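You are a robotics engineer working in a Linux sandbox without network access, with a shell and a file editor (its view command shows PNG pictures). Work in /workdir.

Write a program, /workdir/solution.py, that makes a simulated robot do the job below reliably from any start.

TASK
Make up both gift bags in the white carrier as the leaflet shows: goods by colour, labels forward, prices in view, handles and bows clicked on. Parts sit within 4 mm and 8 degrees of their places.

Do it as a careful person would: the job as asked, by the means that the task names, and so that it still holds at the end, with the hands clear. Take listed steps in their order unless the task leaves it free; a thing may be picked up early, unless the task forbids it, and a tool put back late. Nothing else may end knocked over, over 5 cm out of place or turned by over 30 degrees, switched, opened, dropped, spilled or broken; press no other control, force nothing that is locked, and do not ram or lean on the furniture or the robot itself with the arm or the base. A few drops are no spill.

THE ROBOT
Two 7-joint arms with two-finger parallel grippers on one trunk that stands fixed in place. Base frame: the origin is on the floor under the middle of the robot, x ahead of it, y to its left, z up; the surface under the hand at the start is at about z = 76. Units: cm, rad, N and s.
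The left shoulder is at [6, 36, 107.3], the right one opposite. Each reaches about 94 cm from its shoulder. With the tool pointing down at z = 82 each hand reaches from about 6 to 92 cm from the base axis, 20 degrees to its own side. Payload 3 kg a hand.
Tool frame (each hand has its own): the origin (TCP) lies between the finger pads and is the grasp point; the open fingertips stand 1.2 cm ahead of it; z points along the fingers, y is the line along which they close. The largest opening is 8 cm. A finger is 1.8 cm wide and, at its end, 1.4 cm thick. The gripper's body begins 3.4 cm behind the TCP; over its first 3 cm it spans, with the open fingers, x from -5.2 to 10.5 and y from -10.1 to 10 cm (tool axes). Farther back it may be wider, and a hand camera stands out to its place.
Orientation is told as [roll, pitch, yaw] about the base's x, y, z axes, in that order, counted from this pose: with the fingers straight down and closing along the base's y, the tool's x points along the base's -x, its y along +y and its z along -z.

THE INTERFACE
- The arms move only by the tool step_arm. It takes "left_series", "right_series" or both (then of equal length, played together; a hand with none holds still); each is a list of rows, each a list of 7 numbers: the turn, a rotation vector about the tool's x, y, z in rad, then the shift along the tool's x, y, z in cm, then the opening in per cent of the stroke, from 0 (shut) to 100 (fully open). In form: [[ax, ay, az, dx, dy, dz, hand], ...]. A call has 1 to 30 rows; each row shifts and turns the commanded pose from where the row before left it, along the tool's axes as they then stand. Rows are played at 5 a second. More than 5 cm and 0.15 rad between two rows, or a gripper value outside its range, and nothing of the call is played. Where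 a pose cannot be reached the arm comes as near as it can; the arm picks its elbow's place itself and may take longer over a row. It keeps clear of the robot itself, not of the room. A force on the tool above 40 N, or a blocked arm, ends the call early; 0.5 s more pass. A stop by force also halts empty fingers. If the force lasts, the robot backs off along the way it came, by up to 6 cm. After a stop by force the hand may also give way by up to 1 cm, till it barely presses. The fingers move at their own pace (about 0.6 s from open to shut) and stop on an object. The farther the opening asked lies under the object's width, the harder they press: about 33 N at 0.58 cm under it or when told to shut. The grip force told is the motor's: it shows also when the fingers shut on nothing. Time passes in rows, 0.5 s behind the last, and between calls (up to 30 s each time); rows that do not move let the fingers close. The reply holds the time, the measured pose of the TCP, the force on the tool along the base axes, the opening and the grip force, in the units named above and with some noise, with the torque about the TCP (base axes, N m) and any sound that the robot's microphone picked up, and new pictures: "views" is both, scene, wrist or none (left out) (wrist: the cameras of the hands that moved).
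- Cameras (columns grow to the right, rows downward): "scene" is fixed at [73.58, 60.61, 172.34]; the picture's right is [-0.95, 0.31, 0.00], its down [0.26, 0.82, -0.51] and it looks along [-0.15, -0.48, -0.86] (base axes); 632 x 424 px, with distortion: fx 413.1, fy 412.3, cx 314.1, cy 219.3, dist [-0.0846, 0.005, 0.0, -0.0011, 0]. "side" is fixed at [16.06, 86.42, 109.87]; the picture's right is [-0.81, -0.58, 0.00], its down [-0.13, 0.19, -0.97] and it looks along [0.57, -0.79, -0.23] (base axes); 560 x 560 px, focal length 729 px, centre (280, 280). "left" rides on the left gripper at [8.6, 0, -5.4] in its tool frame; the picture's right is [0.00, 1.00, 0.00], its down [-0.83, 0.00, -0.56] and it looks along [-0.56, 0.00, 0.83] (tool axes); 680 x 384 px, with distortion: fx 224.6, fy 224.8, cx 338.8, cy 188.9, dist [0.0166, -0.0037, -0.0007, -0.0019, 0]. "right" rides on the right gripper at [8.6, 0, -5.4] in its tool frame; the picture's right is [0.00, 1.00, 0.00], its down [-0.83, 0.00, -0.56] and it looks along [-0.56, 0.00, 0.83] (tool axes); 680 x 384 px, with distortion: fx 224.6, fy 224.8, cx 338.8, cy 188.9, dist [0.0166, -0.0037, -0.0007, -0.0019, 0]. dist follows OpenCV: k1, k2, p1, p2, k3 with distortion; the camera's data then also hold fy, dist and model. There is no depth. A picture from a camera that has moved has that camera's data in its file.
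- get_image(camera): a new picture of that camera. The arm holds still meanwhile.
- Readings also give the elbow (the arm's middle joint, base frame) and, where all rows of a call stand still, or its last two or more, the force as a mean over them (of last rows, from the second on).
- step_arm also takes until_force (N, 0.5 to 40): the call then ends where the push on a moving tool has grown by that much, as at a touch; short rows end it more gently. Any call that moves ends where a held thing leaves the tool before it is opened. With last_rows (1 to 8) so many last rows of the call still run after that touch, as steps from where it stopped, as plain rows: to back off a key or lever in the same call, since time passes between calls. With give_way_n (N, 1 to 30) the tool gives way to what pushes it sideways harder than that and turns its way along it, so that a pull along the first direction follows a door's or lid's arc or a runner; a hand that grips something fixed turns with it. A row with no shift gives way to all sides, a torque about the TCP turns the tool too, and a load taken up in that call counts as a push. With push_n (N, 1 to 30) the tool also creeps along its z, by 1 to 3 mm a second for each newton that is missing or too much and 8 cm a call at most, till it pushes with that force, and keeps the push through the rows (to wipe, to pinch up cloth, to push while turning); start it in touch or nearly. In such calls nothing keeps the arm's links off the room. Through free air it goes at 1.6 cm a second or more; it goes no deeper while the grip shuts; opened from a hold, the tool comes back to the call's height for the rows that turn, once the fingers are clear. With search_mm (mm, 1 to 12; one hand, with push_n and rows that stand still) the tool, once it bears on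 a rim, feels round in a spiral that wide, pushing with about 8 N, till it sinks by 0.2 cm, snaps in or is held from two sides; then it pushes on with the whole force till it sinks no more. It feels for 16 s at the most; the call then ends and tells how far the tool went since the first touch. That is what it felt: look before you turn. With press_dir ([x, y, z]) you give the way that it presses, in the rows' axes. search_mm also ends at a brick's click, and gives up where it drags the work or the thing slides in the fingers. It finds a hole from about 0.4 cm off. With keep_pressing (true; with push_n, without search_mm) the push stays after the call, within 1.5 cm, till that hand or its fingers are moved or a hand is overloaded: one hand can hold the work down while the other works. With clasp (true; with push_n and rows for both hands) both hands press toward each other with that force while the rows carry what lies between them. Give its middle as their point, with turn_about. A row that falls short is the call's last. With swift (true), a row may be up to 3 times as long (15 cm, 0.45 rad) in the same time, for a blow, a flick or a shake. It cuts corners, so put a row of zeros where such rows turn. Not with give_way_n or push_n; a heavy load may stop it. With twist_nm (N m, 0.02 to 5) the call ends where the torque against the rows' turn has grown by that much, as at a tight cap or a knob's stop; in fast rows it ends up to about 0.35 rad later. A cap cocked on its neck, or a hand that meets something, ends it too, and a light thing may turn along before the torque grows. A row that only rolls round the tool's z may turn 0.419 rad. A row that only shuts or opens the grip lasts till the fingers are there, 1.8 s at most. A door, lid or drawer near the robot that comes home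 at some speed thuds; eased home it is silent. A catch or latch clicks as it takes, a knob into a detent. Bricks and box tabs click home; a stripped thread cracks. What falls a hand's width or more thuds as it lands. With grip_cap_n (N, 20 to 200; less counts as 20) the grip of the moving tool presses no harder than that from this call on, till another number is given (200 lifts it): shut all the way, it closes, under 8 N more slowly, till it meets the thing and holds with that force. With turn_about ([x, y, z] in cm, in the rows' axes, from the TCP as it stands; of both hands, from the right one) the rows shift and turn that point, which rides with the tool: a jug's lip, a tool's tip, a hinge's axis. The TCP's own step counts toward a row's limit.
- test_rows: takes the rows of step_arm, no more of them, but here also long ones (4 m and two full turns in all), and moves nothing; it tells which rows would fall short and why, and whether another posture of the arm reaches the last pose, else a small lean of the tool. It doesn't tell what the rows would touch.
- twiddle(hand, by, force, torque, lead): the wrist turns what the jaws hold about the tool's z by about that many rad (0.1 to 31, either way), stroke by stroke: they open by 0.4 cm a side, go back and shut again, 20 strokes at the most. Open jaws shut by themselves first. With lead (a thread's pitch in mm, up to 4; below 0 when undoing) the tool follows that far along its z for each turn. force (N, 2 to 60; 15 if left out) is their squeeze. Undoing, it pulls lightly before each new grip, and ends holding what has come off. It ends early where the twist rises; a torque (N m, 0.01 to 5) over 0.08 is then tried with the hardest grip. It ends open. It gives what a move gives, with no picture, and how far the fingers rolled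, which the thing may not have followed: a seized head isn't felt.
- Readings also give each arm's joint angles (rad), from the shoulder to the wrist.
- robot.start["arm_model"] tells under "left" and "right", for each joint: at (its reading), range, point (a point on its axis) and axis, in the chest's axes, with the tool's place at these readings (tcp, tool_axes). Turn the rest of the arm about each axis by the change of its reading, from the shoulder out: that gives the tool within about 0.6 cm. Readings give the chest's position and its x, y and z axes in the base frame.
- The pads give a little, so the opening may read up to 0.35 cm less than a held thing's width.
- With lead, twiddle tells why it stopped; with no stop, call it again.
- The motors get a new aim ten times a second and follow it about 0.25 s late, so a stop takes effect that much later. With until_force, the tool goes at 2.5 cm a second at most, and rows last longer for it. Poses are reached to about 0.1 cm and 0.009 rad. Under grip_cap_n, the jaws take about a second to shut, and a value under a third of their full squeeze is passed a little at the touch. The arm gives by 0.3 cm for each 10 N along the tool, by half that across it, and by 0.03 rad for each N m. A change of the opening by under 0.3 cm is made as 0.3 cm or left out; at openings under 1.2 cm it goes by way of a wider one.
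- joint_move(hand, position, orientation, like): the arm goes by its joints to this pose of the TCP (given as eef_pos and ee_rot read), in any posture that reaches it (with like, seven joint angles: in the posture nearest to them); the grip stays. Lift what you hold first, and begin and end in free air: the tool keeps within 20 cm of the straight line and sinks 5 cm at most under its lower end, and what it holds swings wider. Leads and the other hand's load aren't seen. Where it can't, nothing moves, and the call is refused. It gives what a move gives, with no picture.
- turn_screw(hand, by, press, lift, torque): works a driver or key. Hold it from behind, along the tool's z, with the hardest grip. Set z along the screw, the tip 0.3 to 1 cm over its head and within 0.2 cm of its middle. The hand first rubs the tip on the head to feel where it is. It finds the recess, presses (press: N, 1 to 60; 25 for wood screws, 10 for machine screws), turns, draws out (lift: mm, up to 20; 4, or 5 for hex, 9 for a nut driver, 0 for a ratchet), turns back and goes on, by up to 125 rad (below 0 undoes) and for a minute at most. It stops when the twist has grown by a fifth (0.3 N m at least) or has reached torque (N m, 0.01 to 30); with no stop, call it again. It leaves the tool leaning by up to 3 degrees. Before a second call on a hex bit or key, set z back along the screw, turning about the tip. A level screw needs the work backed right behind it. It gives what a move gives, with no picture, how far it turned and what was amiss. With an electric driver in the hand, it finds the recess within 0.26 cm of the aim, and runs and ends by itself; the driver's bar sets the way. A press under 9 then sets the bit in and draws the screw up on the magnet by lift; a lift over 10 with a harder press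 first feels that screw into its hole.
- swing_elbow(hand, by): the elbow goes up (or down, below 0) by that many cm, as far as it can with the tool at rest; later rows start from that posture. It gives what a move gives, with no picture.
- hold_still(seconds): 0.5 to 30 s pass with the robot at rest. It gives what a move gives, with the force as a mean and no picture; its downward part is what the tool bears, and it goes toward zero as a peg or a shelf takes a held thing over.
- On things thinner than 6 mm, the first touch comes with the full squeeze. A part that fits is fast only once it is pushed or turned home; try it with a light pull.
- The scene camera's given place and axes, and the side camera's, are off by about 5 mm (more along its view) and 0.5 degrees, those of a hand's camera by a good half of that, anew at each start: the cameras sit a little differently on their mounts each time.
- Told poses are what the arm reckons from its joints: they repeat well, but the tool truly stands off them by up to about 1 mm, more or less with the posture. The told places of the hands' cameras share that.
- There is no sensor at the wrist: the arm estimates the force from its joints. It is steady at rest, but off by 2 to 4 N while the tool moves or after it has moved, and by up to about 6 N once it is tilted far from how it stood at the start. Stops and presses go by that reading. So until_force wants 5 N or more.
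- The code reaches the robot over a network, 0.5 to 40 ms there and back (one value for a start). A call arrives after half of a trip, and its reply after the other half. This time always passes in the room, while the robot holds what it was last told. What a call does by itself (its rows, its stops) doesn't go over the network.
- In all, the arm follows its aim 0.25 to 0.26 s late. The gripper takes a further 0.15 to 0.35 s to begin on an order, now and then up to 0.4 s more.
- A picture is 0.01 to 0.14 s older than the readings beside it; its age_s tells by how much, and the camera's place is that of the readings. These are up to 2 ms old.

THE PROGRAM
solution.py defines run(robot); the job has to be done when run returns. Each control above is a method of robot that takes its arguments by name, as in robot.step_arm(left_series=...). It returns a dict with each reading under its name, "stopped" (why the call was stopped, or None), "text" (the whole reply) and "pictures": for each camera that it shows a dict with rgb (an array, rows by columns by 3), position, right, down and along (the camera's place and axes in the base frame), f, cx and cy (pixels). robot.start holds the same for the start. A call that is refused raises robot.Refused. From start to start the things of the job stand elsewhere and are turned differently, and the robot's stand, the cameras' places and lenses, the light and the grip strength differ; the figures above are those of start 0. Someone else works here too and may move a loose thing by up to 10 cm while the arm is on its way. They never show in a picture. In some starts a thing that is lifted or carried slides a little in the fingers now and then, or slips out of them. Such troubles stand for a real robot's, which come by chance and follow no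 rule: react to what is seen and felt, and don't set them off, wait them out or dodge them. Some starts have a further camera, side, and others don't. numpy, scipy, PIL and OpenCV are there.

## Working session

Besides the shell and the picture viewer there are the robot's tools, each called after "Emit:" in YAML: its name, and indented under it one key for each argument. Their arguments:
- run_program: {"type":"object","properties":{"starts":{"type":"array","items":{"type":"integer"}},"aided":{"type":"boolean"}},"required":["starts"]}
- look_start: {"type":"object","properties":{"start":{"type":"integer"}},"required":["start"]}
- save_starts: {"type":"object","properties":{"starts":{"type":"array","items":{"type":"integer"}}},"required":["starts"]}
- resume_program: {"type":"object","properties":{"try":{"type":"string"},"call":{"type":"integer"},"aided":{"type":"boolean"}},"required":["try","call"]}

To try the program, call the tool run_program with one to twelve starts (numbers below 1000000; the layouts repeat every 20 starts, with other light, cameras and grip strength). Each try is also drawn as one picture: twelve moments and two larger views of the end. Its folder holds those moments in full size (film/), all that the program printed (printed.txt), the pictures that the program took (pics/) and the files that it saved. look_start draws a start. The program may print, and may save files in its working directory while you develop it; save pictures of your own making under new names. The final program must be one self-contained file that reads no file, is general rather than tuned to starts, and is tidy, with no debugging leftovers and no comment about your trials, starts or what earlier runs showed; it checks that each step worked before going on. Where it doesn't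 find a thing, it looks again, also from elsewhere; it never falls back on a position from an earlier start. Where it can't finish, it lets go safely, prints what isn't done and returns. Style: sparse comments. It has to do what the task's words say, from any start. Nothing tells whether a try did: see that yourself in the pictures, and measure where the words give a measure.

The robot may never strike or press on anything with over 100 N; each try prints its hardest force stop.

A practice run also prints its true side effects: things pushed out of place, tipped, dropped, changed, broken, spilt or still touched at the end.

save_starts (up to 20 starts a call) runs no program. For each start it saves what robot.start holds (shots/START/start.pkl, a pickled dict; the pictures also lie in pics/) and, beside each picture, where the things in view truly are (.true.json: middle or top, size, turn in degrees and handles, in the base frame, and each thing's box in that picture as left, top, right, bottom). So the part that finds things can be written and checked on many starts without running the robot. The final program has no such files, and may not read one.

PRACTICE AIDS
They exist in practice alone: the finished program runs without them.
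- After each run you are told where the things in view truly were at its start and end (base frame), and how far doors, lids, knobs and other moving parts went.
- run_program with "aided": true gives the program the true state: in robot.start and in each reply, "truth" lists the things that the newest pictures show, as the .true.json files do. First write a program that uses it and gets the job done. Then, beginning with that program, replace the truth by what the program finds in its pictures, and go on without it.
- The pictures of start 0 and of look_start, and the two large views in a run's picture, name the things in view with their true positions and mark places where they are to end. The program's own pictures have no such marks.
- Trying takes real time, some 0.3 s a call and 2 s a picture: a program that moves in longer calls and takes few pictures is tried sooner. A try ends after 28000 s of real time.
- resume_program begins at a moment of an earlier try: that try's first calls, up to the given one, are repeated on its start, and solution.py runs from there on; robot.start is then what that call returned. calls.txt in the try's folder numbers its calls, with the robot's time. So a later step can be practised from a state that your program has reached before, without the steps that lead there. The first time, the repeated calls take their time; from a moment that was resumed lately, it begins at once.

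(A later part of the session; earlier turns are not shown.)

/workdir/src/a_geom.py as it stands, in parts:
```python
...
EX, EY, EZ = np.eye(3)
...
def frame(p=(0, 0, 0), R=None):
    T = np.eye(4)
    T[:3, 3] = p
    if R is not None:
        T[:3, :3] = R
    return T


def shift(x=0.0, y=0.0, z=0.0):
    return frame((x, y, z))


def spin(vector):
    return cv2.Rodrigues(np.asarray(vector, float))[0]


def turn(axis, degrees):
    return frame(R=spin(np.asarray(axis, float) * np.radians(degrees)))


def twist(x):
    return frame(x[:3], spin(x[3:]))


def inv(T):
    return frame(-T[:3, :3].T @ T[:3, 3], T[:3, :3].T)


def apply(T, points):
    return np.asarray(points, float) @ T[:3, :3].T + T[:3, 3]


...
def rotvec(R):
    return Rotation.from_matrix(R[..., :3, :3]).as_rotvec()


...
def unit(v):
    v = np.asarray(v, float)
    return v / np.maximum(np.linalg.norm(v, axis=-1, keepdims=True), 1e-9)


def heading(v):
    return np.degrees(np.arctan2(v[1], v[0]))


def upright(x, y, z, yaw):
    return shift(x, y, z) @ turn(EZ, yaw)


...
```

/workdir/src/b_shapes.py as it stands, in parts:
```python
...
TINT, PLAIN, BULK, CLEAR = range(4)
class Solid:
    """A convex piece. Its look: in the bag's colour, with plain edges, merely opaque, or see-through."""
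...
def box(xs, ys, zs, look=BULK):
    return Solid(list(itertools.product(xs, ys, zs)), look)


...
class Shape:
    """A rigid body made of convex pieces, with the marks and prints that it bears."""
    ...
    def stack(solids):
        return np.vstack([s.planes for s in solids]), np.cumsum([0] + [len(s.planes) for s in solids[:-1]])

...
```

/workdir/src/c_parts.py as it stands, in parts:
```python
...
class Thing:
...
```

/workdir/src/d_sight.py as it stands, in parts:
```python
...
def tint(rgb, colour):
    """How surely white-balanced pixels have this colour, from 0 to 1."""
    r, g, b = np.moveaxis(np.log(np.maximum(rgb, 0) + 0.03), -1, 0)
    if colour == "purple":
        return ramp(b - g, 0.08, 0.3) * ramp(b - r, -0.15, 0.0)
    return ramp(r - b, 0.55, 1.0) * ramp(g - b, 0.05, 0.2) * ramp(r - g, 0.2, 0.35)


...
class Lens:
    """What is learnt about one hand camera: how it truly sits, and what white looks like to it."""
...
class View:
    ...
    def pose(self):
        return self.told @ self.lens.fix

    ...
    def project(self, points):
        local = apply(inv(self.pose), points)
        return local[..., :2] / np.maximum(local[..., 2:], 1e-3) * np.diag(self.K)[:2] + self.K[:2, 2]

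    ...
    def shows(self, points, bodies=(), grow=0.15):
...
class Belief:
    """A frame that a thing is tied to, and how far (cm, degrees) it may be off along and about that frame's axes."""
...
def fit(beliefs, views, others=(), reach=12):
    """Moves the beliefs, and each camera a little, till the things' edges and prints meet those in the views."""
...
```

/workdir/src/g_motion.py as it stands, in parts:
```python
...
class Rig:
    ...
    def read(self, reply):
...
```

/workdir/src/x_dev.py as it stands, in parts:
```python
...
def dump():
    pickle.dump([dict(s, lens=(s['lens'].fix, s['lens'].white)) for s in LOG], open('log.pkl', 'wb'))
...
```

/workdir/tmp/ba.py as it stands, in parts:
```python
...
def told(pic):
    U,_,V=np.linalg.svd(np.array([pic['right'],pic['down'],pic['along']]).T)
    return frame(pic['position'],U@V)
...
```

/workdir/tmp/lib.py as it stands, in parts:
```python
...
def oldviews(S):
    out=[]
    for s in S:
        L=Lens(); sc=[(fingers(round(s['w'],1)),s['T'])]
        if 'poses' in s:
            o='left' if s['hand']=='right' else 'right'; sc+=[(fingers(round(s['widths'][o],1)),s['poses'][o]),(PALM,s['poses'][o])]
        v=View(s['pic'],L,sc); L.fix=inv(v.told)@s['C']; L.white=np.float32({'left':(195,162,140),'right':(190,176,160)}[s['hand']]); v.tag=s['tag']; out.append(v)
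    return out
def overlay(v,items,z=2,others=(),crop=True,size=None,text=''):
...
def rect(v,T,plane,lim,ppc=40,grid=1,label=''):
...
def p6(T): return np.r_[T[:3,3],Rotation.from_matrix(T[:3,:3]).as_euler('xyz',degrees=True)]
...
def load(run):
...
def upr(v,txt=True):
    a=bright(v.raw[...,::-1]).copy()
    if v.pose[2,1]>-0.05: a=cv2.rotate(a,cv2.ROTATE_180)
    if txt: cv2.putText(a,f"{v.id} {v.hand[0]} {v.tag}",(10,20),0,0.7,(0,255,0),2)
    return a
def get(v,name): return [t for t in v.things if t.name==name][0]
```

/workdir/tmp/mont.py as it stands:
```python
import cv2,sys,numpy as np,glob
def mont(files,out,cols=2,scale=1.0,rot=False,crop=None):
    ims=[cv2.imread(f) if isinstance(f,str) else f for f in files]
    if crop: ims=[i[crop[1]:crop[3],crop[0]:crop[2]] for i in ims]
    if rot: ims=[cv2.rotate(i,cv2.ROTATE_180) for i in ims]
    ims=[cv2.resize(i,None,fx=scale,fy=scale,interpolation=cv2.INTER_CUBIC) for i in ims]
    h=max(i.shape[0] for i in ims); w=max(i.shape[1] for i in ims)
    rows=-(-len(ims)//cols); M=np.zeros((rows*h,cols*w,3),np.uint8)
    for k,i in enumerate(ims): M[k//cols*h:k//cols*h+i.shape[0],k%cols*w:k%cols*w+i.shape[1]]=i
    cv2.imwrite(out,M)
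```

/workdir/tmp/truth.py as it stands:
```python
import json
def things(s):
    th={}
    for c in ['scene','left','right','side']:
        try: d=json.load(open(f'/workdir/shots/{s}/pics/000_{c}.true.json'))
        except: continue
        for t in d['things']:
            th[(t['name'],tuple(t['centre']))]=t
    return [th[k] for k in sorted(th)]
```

View /workdir/tmp/a.png

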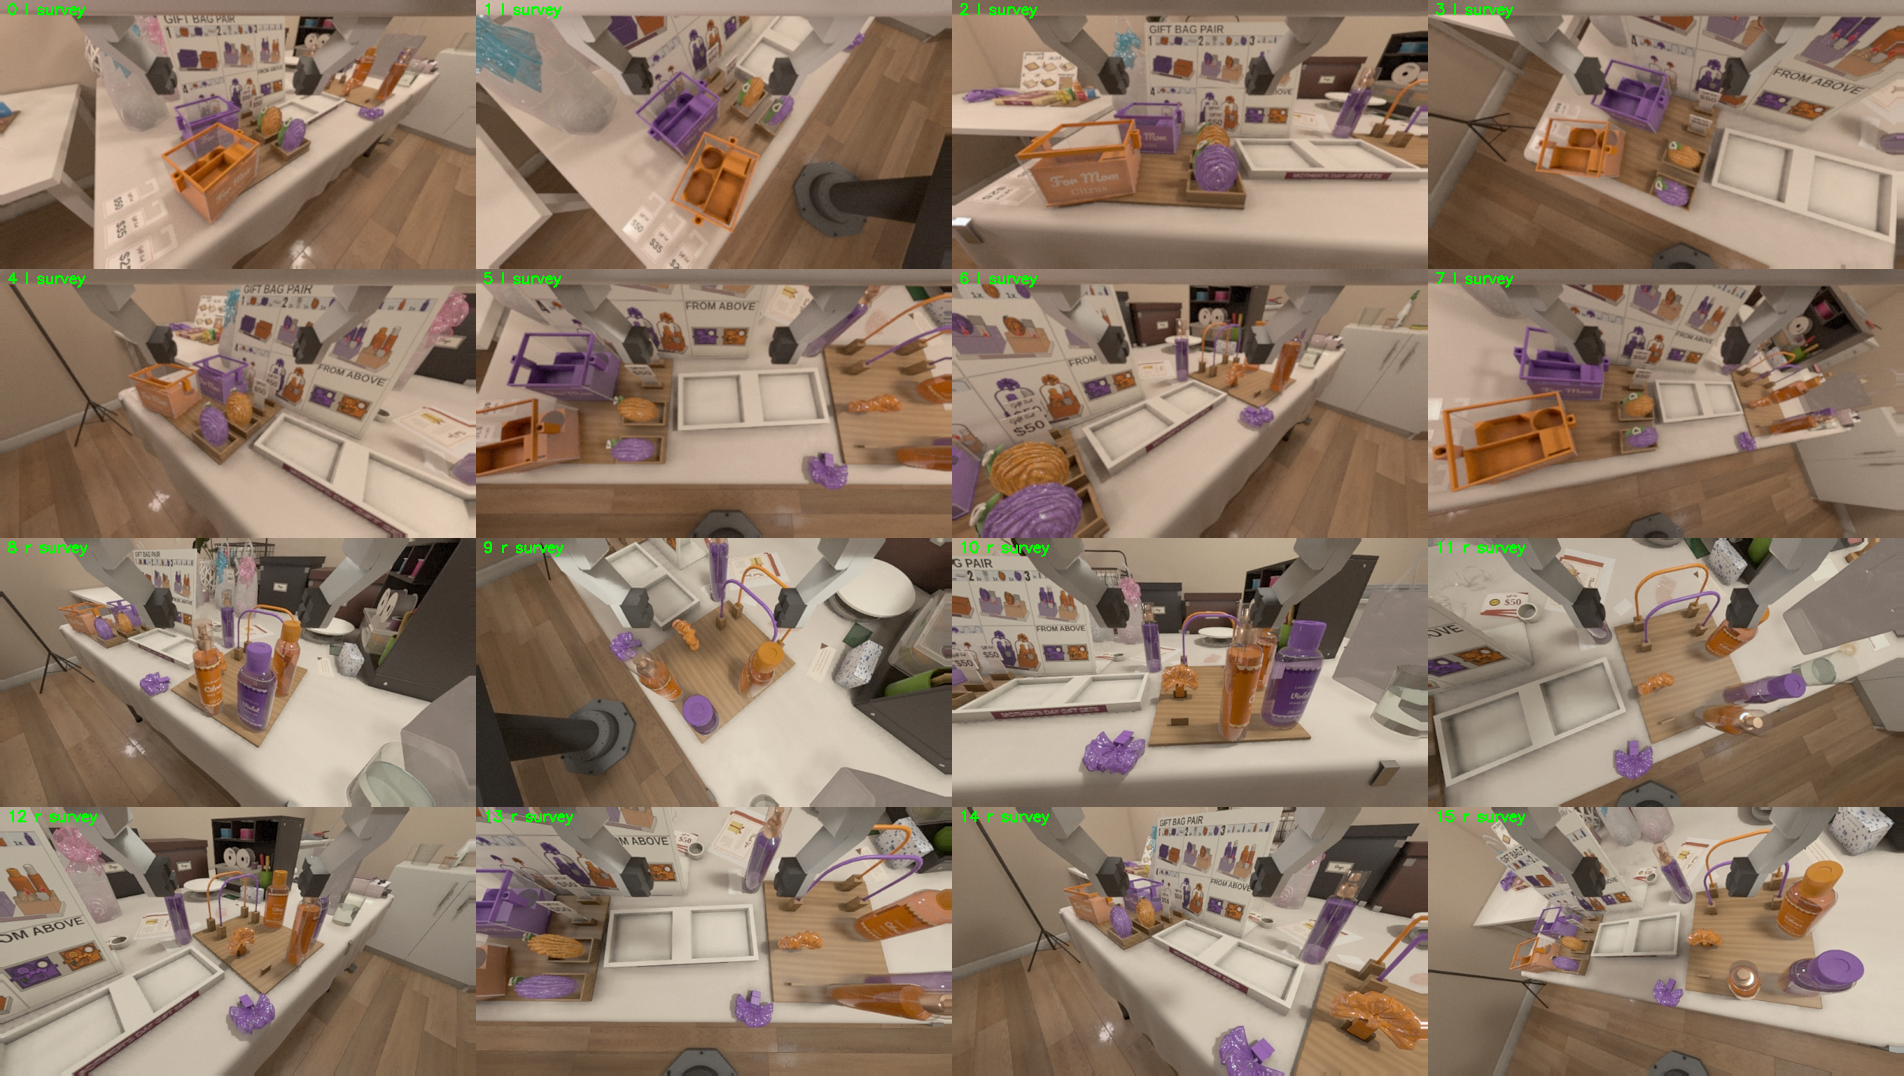

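```bash
cd /workdir && cat > tmp/t1.py <<'E'
exec(open('tmp/lib.py').read())
V=load(7)
mont([upr(V[i])[:,210:470] if 0 else cv2.putText(upr(V[i],0)[:,220:460].copy(),str(i),(5,20),0,.7,(0,255,0),2) for i in [*range(17,25),*range(26,34),*range(53,69,2),*range(70,78),*range(80,88)]],'tmp/a.png',8,1)
E
python tmp/t1.py
```

```text
(no output)
```

View /workdir/tmp/a.png

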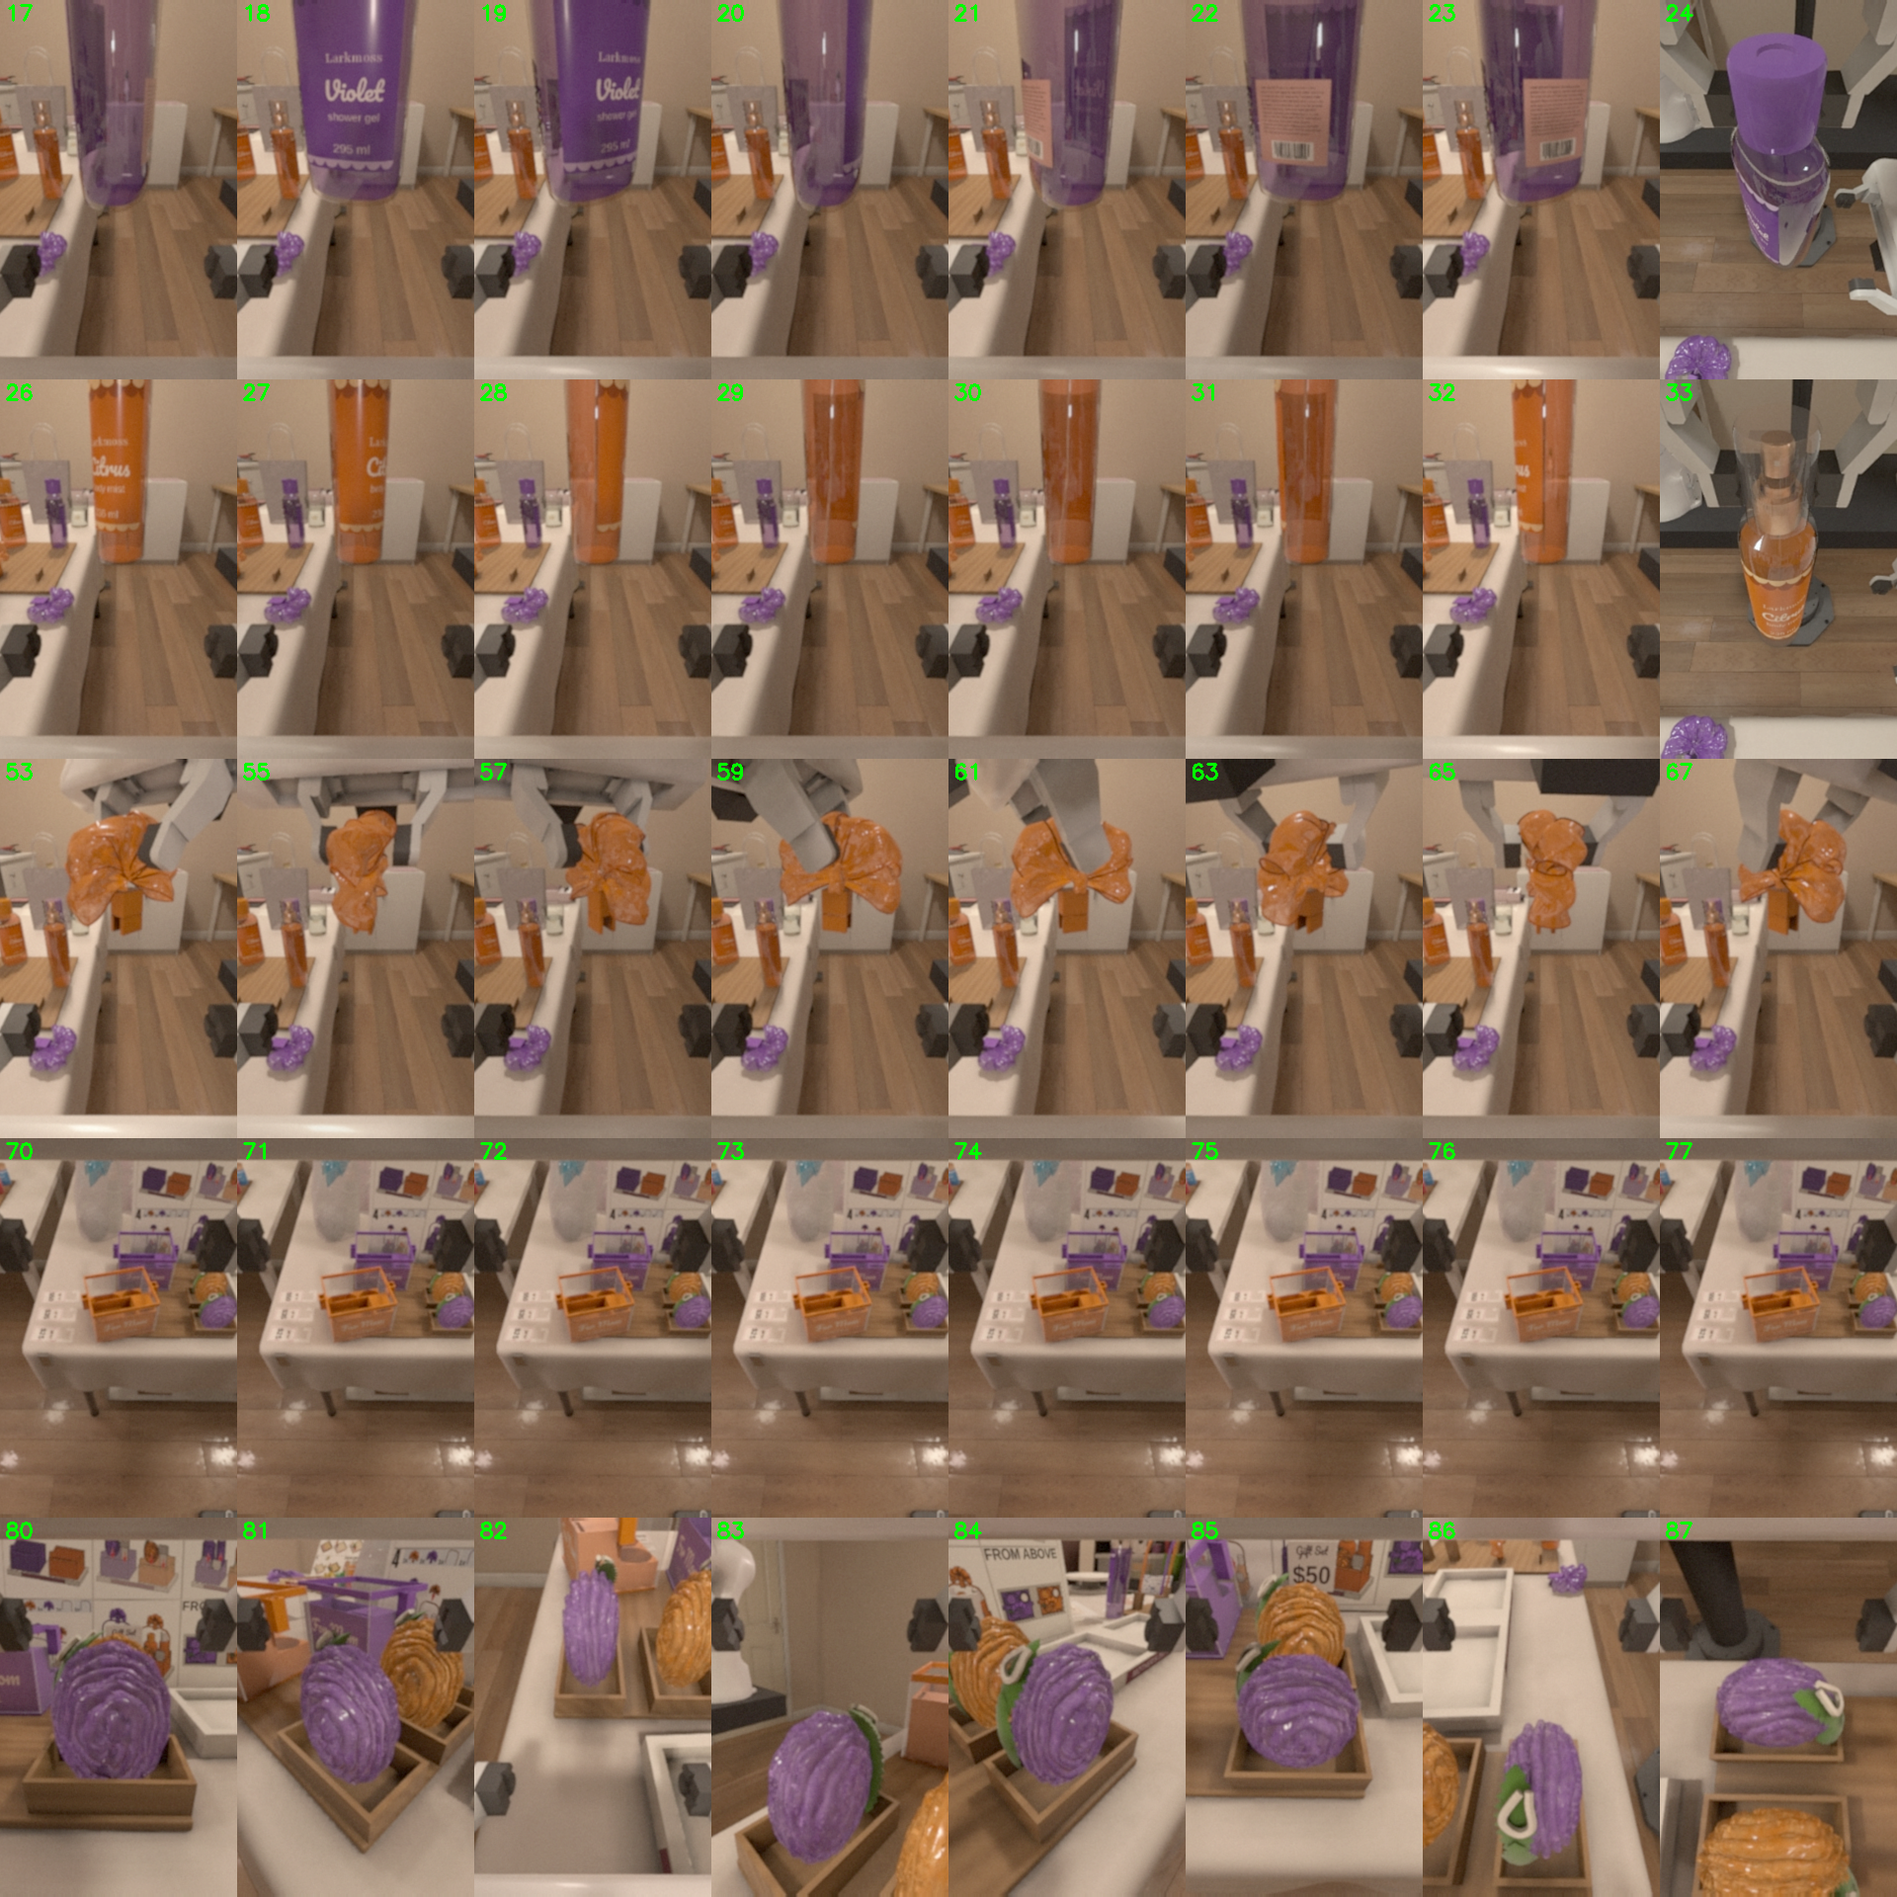

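```bash
cd /workdir && cat > tmp/t1.py <<'E'
exec(open('tmp/lib.py').read())
V=load(7)
ims=[]
for i,pl in ((60,'y'),(61,'y'),(62,'y'),(53,'y'),(68,'y'),(55,'x'),(56,'x'),(57,'x'),(64,'x'),(65,'x')):
    v=V[i]; T=get(v,'orange bow').pose; e=apply(inv(T),v.pose[:3,3])
    ims.append(rect(v,T,(pl,0),(-4.7,4.7,-1,8),40,1,'%d az%d'%(i,heading(e))))
mont(ims,'tmp/a.png',5,1)
E
python tmp/t1.py
```

```text
(no output)
```

View /workdir/tmp/a.png

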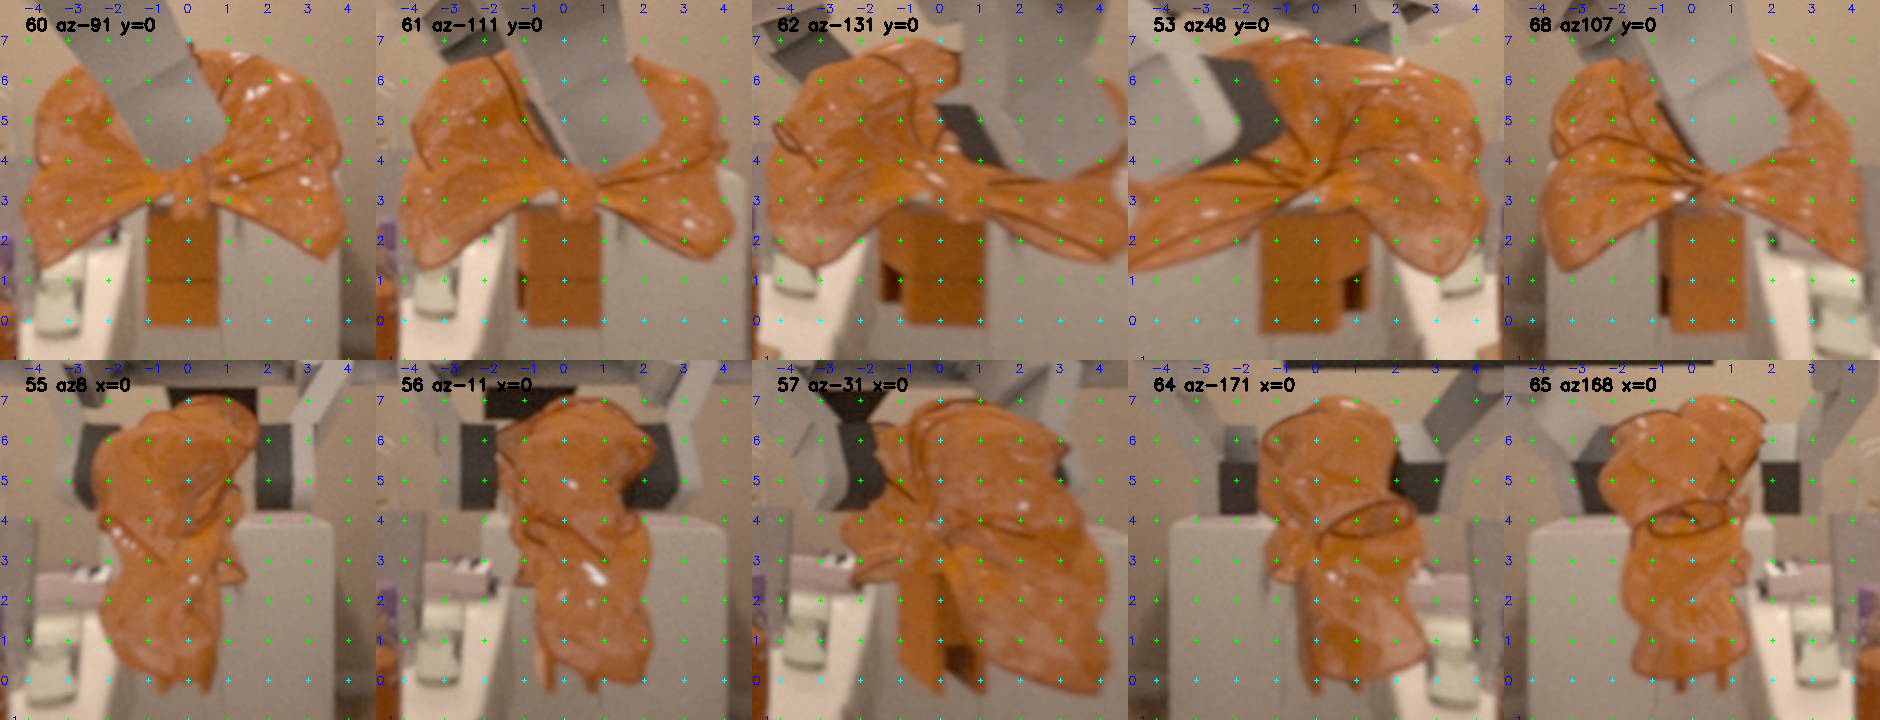

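```bash
cd /workdir && cat > tmp/bow1.py <<'E'
exec(open('tmp/lib.py').read())
V=load(7); V0=oldviews(pickle.load(open('tmp/S0.pkl','rb')))
def clip(w=.9,t=.6,g=.33,h=1.15,top=2.7): return [box((-w,w),(-t,t),(h,top),TINT),box((-w,w),(-t,-g),(0,h),TINT),box((-w,w),(g,t),(0,h),TINT)]
fanb=Solid([(x, y, z) for x, z in ((1,2.6),(3.3, 1.5), (3.9, 3.5), (3.2, 5.6), (1.3, 7)) for x in (-x, x) for y in (-1, 1) if z>2],BULK)
wings=[Solid([(s*x,y,z) for x,z in((1,2.6),(3.4,1.3),(4,2.2),(4,3.5)) for y in(-1.1,1.1)],BULK) for s in(-1,1)]
sh=Shape(clip()+[fanb]+wings)
held=V[53:69]; T0=get(held[0],'orange bow').pose
for v in held: v.T=get(v,'orange bow').pose
class Rel(View):
    def __init__(s,v,T):
        s.__dict__.update(v.__dict__); s.told=inv(T)@v.told; s.screens=[(a,inv(T)@b) for a,b in v.screens]
H=[Rel(v,v.T) for v in held]
th=Thing('bow','orange',np.eye(4),sh); b=Belief(th,th.pose,[.5,.5,.5,5,5,5]); d=fit([b],H,reach=8); print(p6(b.pose),b.score,np.abs(d[:,:3]).max())
H=[Rel(v,b.pose) for v in H]
for h,x in zip(H,d): h.colour='orange'
St=[Rel(v,upright(70-.07,-25.3+.05,77.42,-90)) for v in V0[25:30]+[V[52]]]
for v in St: v.colour='orange'
mont([overlay(v,[(Shape(clip()),np.eye(4))],4,size=240) for v in H+St],'tmp/a.png',8)
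pickle.dump([(v.__dict__) for v in []],open('/tmp/x','wb'))
g=np.stack(np.meshgrid(np.arange(-4.4,4.4,.08),np.arange(-2.4,2.4,.08),np.arange(1,7.4,.08),indexing='ij'),-1); P=g.reshape(-1,3)
def carve(views,allow=1):
    miss=np.zeros(len(P))
    for v in views:
        live=np.nonzero(miss<=allow)[0]; m=tint(v.rgb,v.colour).astype(np.float32); m=cv2.morphologyEx(m,cv2.MORPH_CLOSE,np.ones((5,5)))
        px=v.project(P[live]); val=m[np.clip(px[:,1].round().astype(int),0,383),np.clip(px[:,0].round().astype(int),0,679)]
        out=live[val<.5]; eye=v.pose[:3,3]
        far=eye+(P[out]-eye)*1.12
        out=out[v.shows(far,grow=.15)]; miss[out]+=1
    return (miss<=allow).reshape(g.shape[:3])
if __name__=='__main__':
    O=carve(H+St,0); print(O.sum()*.08**3, g[O].min(0),g[O].max(0))
    def pic(a): return cv2.resize((a/a.max()*255).astype(np.uint8).T[::-1],None,fx=5,fy=5,interpolation=0)
    mont([cv2.cvtColor(pic(O.sum(k)),8) for k in (1,0,2)],'tmp/b.png',3)
    cv2.imwrite('tmp/a.png',np.vstack([cv2.imread('tmp/a.png')[:,:1650],cv2.imread('tmp/b.png')]))
E
python tmp/bow1.py
```

```text
[-0.03  0.18  0.06  0.46  0.12 -3.39] 0.7837282754532067 0.1343226715012127
40.060928000000004 [-3.6 -1.6  1. ] [3.84 1.68 7.  ]
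```

View /workdir/tmp/a.png

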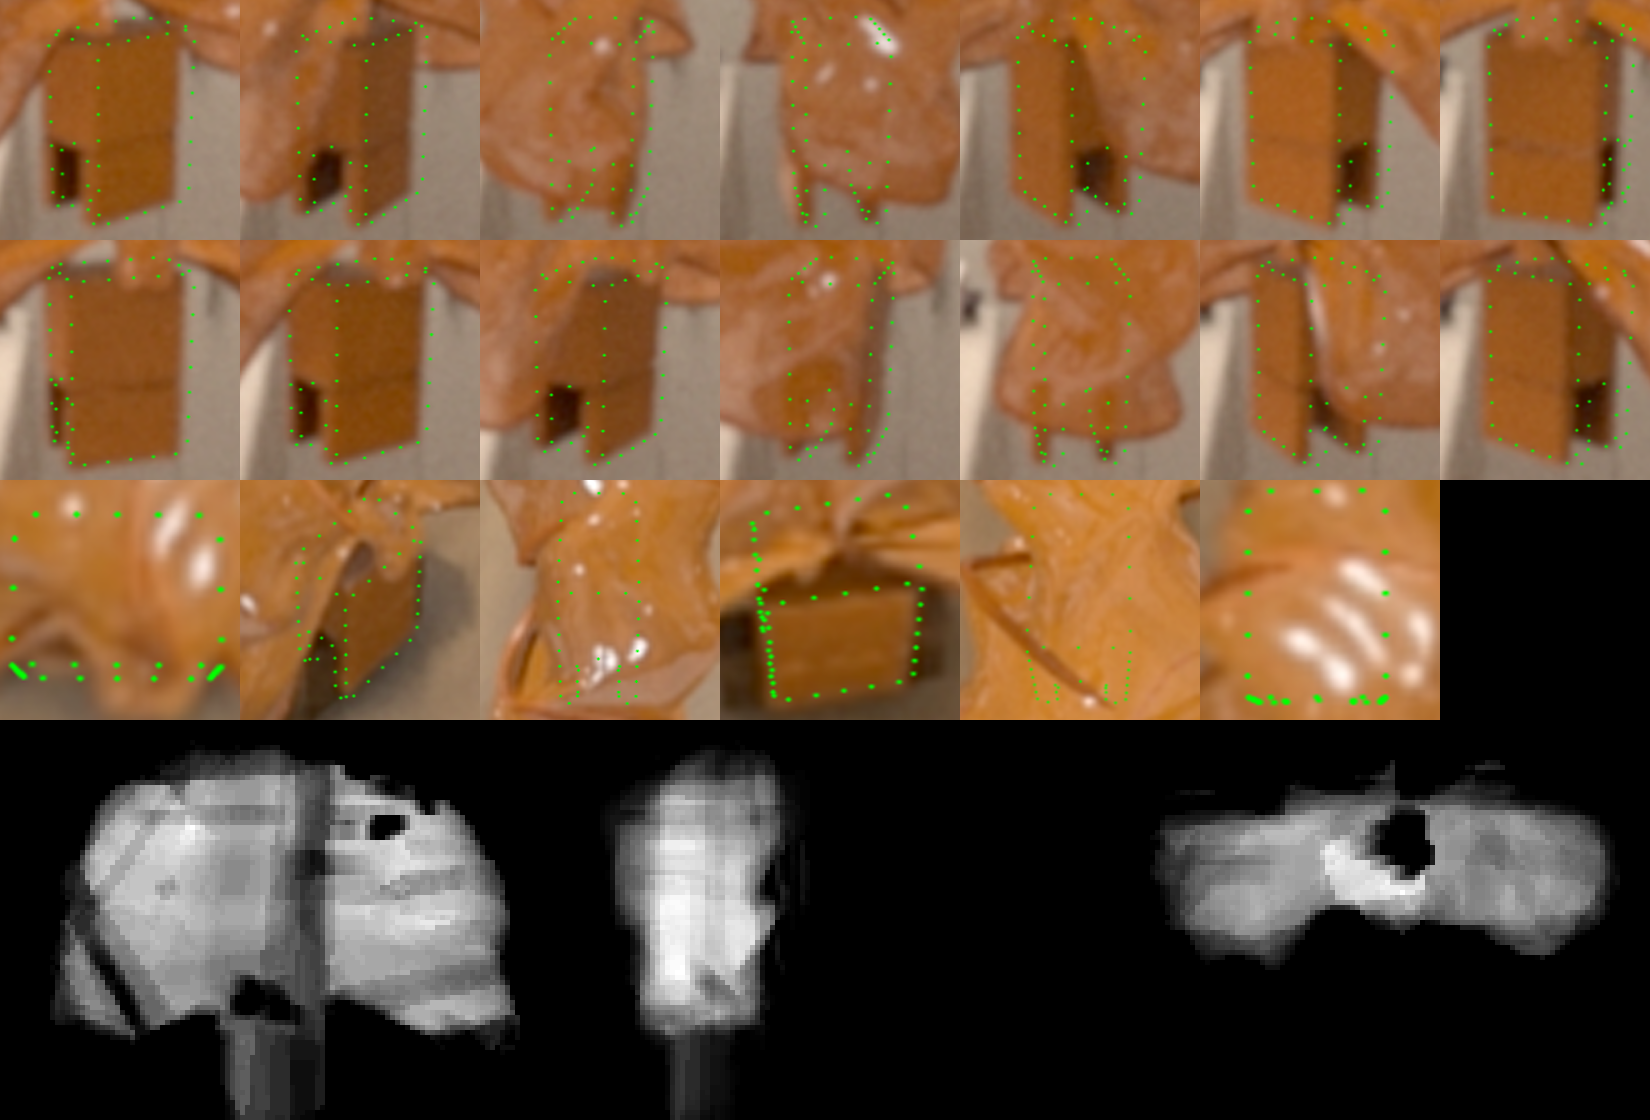

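```bash
cd /workdir && cat > tmp/bow2.py <<'E'
exec(open('tmp/lib.py').read())
from scipy import ndimage
V=load(7); V0=oldviews(pickle.load(open('tmp/S0.pkl','rb')))
def clip(w=.9,t=.58,g=.36,h=1.15,top=2.7): return [box((-w,w),(-t,t),(h,top),TINT),box((-w,w),(-t,-g),(0,h),TINT),box((-w,w),(g,t),(0,h),TINT)]
fanb=Solid([(x, y, z) for x, z in ((1,2.6),(3.3, 1.5), (3.9, 3.5), (3.2, 5.6), (1.3, 7)) for x in (-x, x) for y in (-1, 1) if z>2],BULK)
wings=[Solid([(s*x,y,z) for x,z in((1,2.6),(3.4,1.3),(4,2.2),(4,3.5)) for y in(-1.1,1.1)],BULK) for s in(-1,1)]
class Rel(View):
    def __init__(s,v,T,colour=None):
        s.__dict__.update(v.__dict__); s.told=inv(T)@v.pose; s.lens=Lens(); s.lens.white=v.lens.white; s.screens=[(a,inv(T)@b) for a,b in v.screens]
        if colour: s.colour=colour
def align(views,sh,spread=(.5,.5,.5,5,5,5),reach=8,common=False):
    th=Thing('bow',views[0].colour,np.eye(4),sh); b=Belief(th,th.pose,spread); d=fit([b],views,reach=reach); c=th.middle
    D=[inv(v.pose)@shift(*c)@twist(x)@shift(*-c)@v.pose for v,x in zip(views,d)]
    m=twist(np.mean([np.r_[x[:3,3],rotvec(x)] for x in D],0))
    out=[Rel(v,b.pose) for v in views]
    if common:
        for v in out: v.told=v.told@m
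    return out,b
H=[Rel(v,get(v,'orange bow').pose,'orange') for v in V[53:69]]
sh=Shape(clip()+[fanb]+wings)
for i in range(6): H,b=align(H,sh,common=True)
print(b.score,p6(inv(get(V[60],'orange bow').pose)@V[60].pose@inv(H[7].pose)))
St=[Rel(v,upright(70-.07,-25.3+.05,77.42,-90),'orange') for v in V0[25:30]]
LY=frame([60.35,-17.036,77.247],spin([-1.156,-0.932,1.055]))@shift(0,0.6,0)
r=.08; g=np.stack(np.meshgrid(np.arange(-4.4,4.4,r),np.arange(-2.4,2.4,r),np.arange(1,7.4,r),indexing='ij'),-1); P=g.reshape(-1,3)
def mask(v):
    rr,gg,bb=np.moveaxis(np.log(cv2.GaussianBlur(v.rgb,(0,0),.6)+.03),-1,0)
    m=(rr-bb>.62)&(rr-gg>.3) if v.colour=='orange' else (bb-gg>.17)
    m=cv2.morphologyEx(m.astype(np.uint8),cv2.MORPH_CLOSE,np.ones((3,3)))
    lab,n=ndimage.label(m==0); sz=np.bincount(lab.ravel()); m[(sz[lab]<400)]=1
    m[(cv2.erode((v.raw.min(2)>200).astype(np.uint8),np.ones((1,1)))>0)&(cv2.morphologyEx(m,cv2.MORPH_CLOSE,np.ones((11,11)))>0)]=1
    return m
def carve(views,allow=1):
    miss=np.zeros(len(P))
    for v in views:
        live=np.nonzero(miss<=allow)[0]; m=mask(v)
        px=v.project(P[live]); val=m[np.clip(px[:,1].round().astype(int),0,383),np.clip(px[:,0].round().astype(int),0,679)]
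        out=live[val<.5]; eye=v.pose[:3,3]
        out=out[v.shows(eye+(P[out]-eye)*1.02,grow=.1)]; miss[out]+=1
    O=(miss<=allow).reshape(g.shape[:3]); O=ndimage.binary_opening(ndimage.binary_closing(O,iterations=2),iterations=2)
    return O
def simplify(p,n):
    c=p[ConvexHull(p).vertices]; pick=list({int(f(c[:,k])) for k in range(3) for f in(np.argmin,np.argmax)})
    while len(pick)<n:
        e=ConvexHull(c[pick],qhull_options='QJ').equations; pick.append(int((c@e[:,:3].T+e[:,3]).max(1).argmax()))
    return c[pick]
def pieces(O,K=9,n=18):
    p=g[O]; p=p[~((np.abs(p[:,0])<1.3)&(p[:,2]<2.6))]
    a=np.degrees(np.arctan2(p[:,0],p[:,2]-3.0)); out=[]
    e=np.r_[-180,np.linspace(-88,88,K-1),180]
    for lo,hi in zip(e,e[1:]):
        q=p[(a>=lo-3)&(a<=hi+3)]; q=q[np.hypot(q[:,0],q[:,2]-3)>.7]; s=simplify(q,n); c=s.mean(0); out.append(s+unit(s-c)*.07)
    return out
def model(ps): return Shape(clip()+[Solid(p,TINT) for p in ps]+[box((-.5,.5),(-1.1,.6),(2.6,3.7),BULK)],step=.4)
O=carve(H,0); ps=pieces(O); sh=model(ps)
St,b=align(St,sh,(.2,.2,.1,1,1,1.5)); print('stand',p6(b.pose),b.score)
O=carve(H+St,0); ps=pieces(O); sh=model(ps)
best=[]
for flip in (0,180):
    L=[Rel(v,LY@turn(EZ,flip),'purple') for v in V0[18:25]]
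    for k in range(3): L,b=align(L,sh,(.5,.5,.5,10,10,10),12)
    print('lying',flip,b.score,p6(V0[18].pose@inv(L[0].pose))); best.append((b.score,L))
L=max(best,key=lambda x:x[0])[1]
for it in range(3):
    O=carve(H+St+L,1); ps=pieces(O); sh=model(ps)
    H,b1=align(H,sh,common=True); St,b2=align(St,sh,(.2,.2,.1,1,1,1.5)); L,b3=align(L,sh); print(b1.score,b2.score,b3.score,g[O].min(0),g[O].max(0))
T=V0[18].pose@inv(L[0].pose); print(p6(T),'centre',apply(T,(0,0,3.5)),'low',apply(T,sh.corners)[:,2].min(),'tilt',np.degrees(np.arccos(T[2,2])),heading(T[:3,0]))
pickle.dump((ps,T,[(v.raw,v.K,v.pose,v.lens.white,v.colour,v.screens and [b for a,b in v.screens]) for v in H+St+L]),open('tmp/bow.pkl','wb'))
mont([overlay(v,[(sh,np.eye(4))],4,size=320) for v in H[::2]+St+L[:5]],'tmp/a.png',6)
def pic(a): return cv2.resize((a/a.max()*255).astype(np.uint8).T[::-1],None,fx=4,fy=4,interpolation=0)
mont([cv2.cvtColor(pic(O.sum(k)),8) for k in (1,0,2)],'tmp/b.png',3)
B=cv2.imread('tmp/b.png'); cv2.imwrite('tmp/a.png',np.vstack([cv2.imread('tmp/a.png'),np.pad(B,((0,0),(0,1920-B.shape[1]),(0,0)))]))
E
python tmp/bow2.py
```

```text
0.8237859670602247 [-0.12  0.21  0.04  1.1   0.28 -2.74]
stand [ 0.11  0.11 -0.1   0.81  0.41 -1.07] 0.36150411722586007
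lying 0 0.4277403068611722 [ 60.31 -16.97  76.77 -85.32  -2.86  75.94]
lying 180 0.5172602251213864 [  60.27  -17.     76.69   80.64    1.07 -104.71]
0.5060125287206861 0.5015076176131923 0.5534897647683918 [-3.92 -1.76  1.16] [3.92 1.76 7.  ]
0.5027567151275202 0.46016334624632615 0.5018626956085576 [-3.92 -1.76  1.16] [3.92 1.76 7.  ]
0.5005565822302879 0.5100628715496659 0.5092092485488178 [-3.92 -1.68  1.16] [3.92 1.84 6.92]
[  60.27  -17.     76.72   82.05    1.39 -103.75] centre [ 56.9  -16.19  77.2 ] low 75.69711941790976 tilt 82.04950625285619 -103.74715925899963
```

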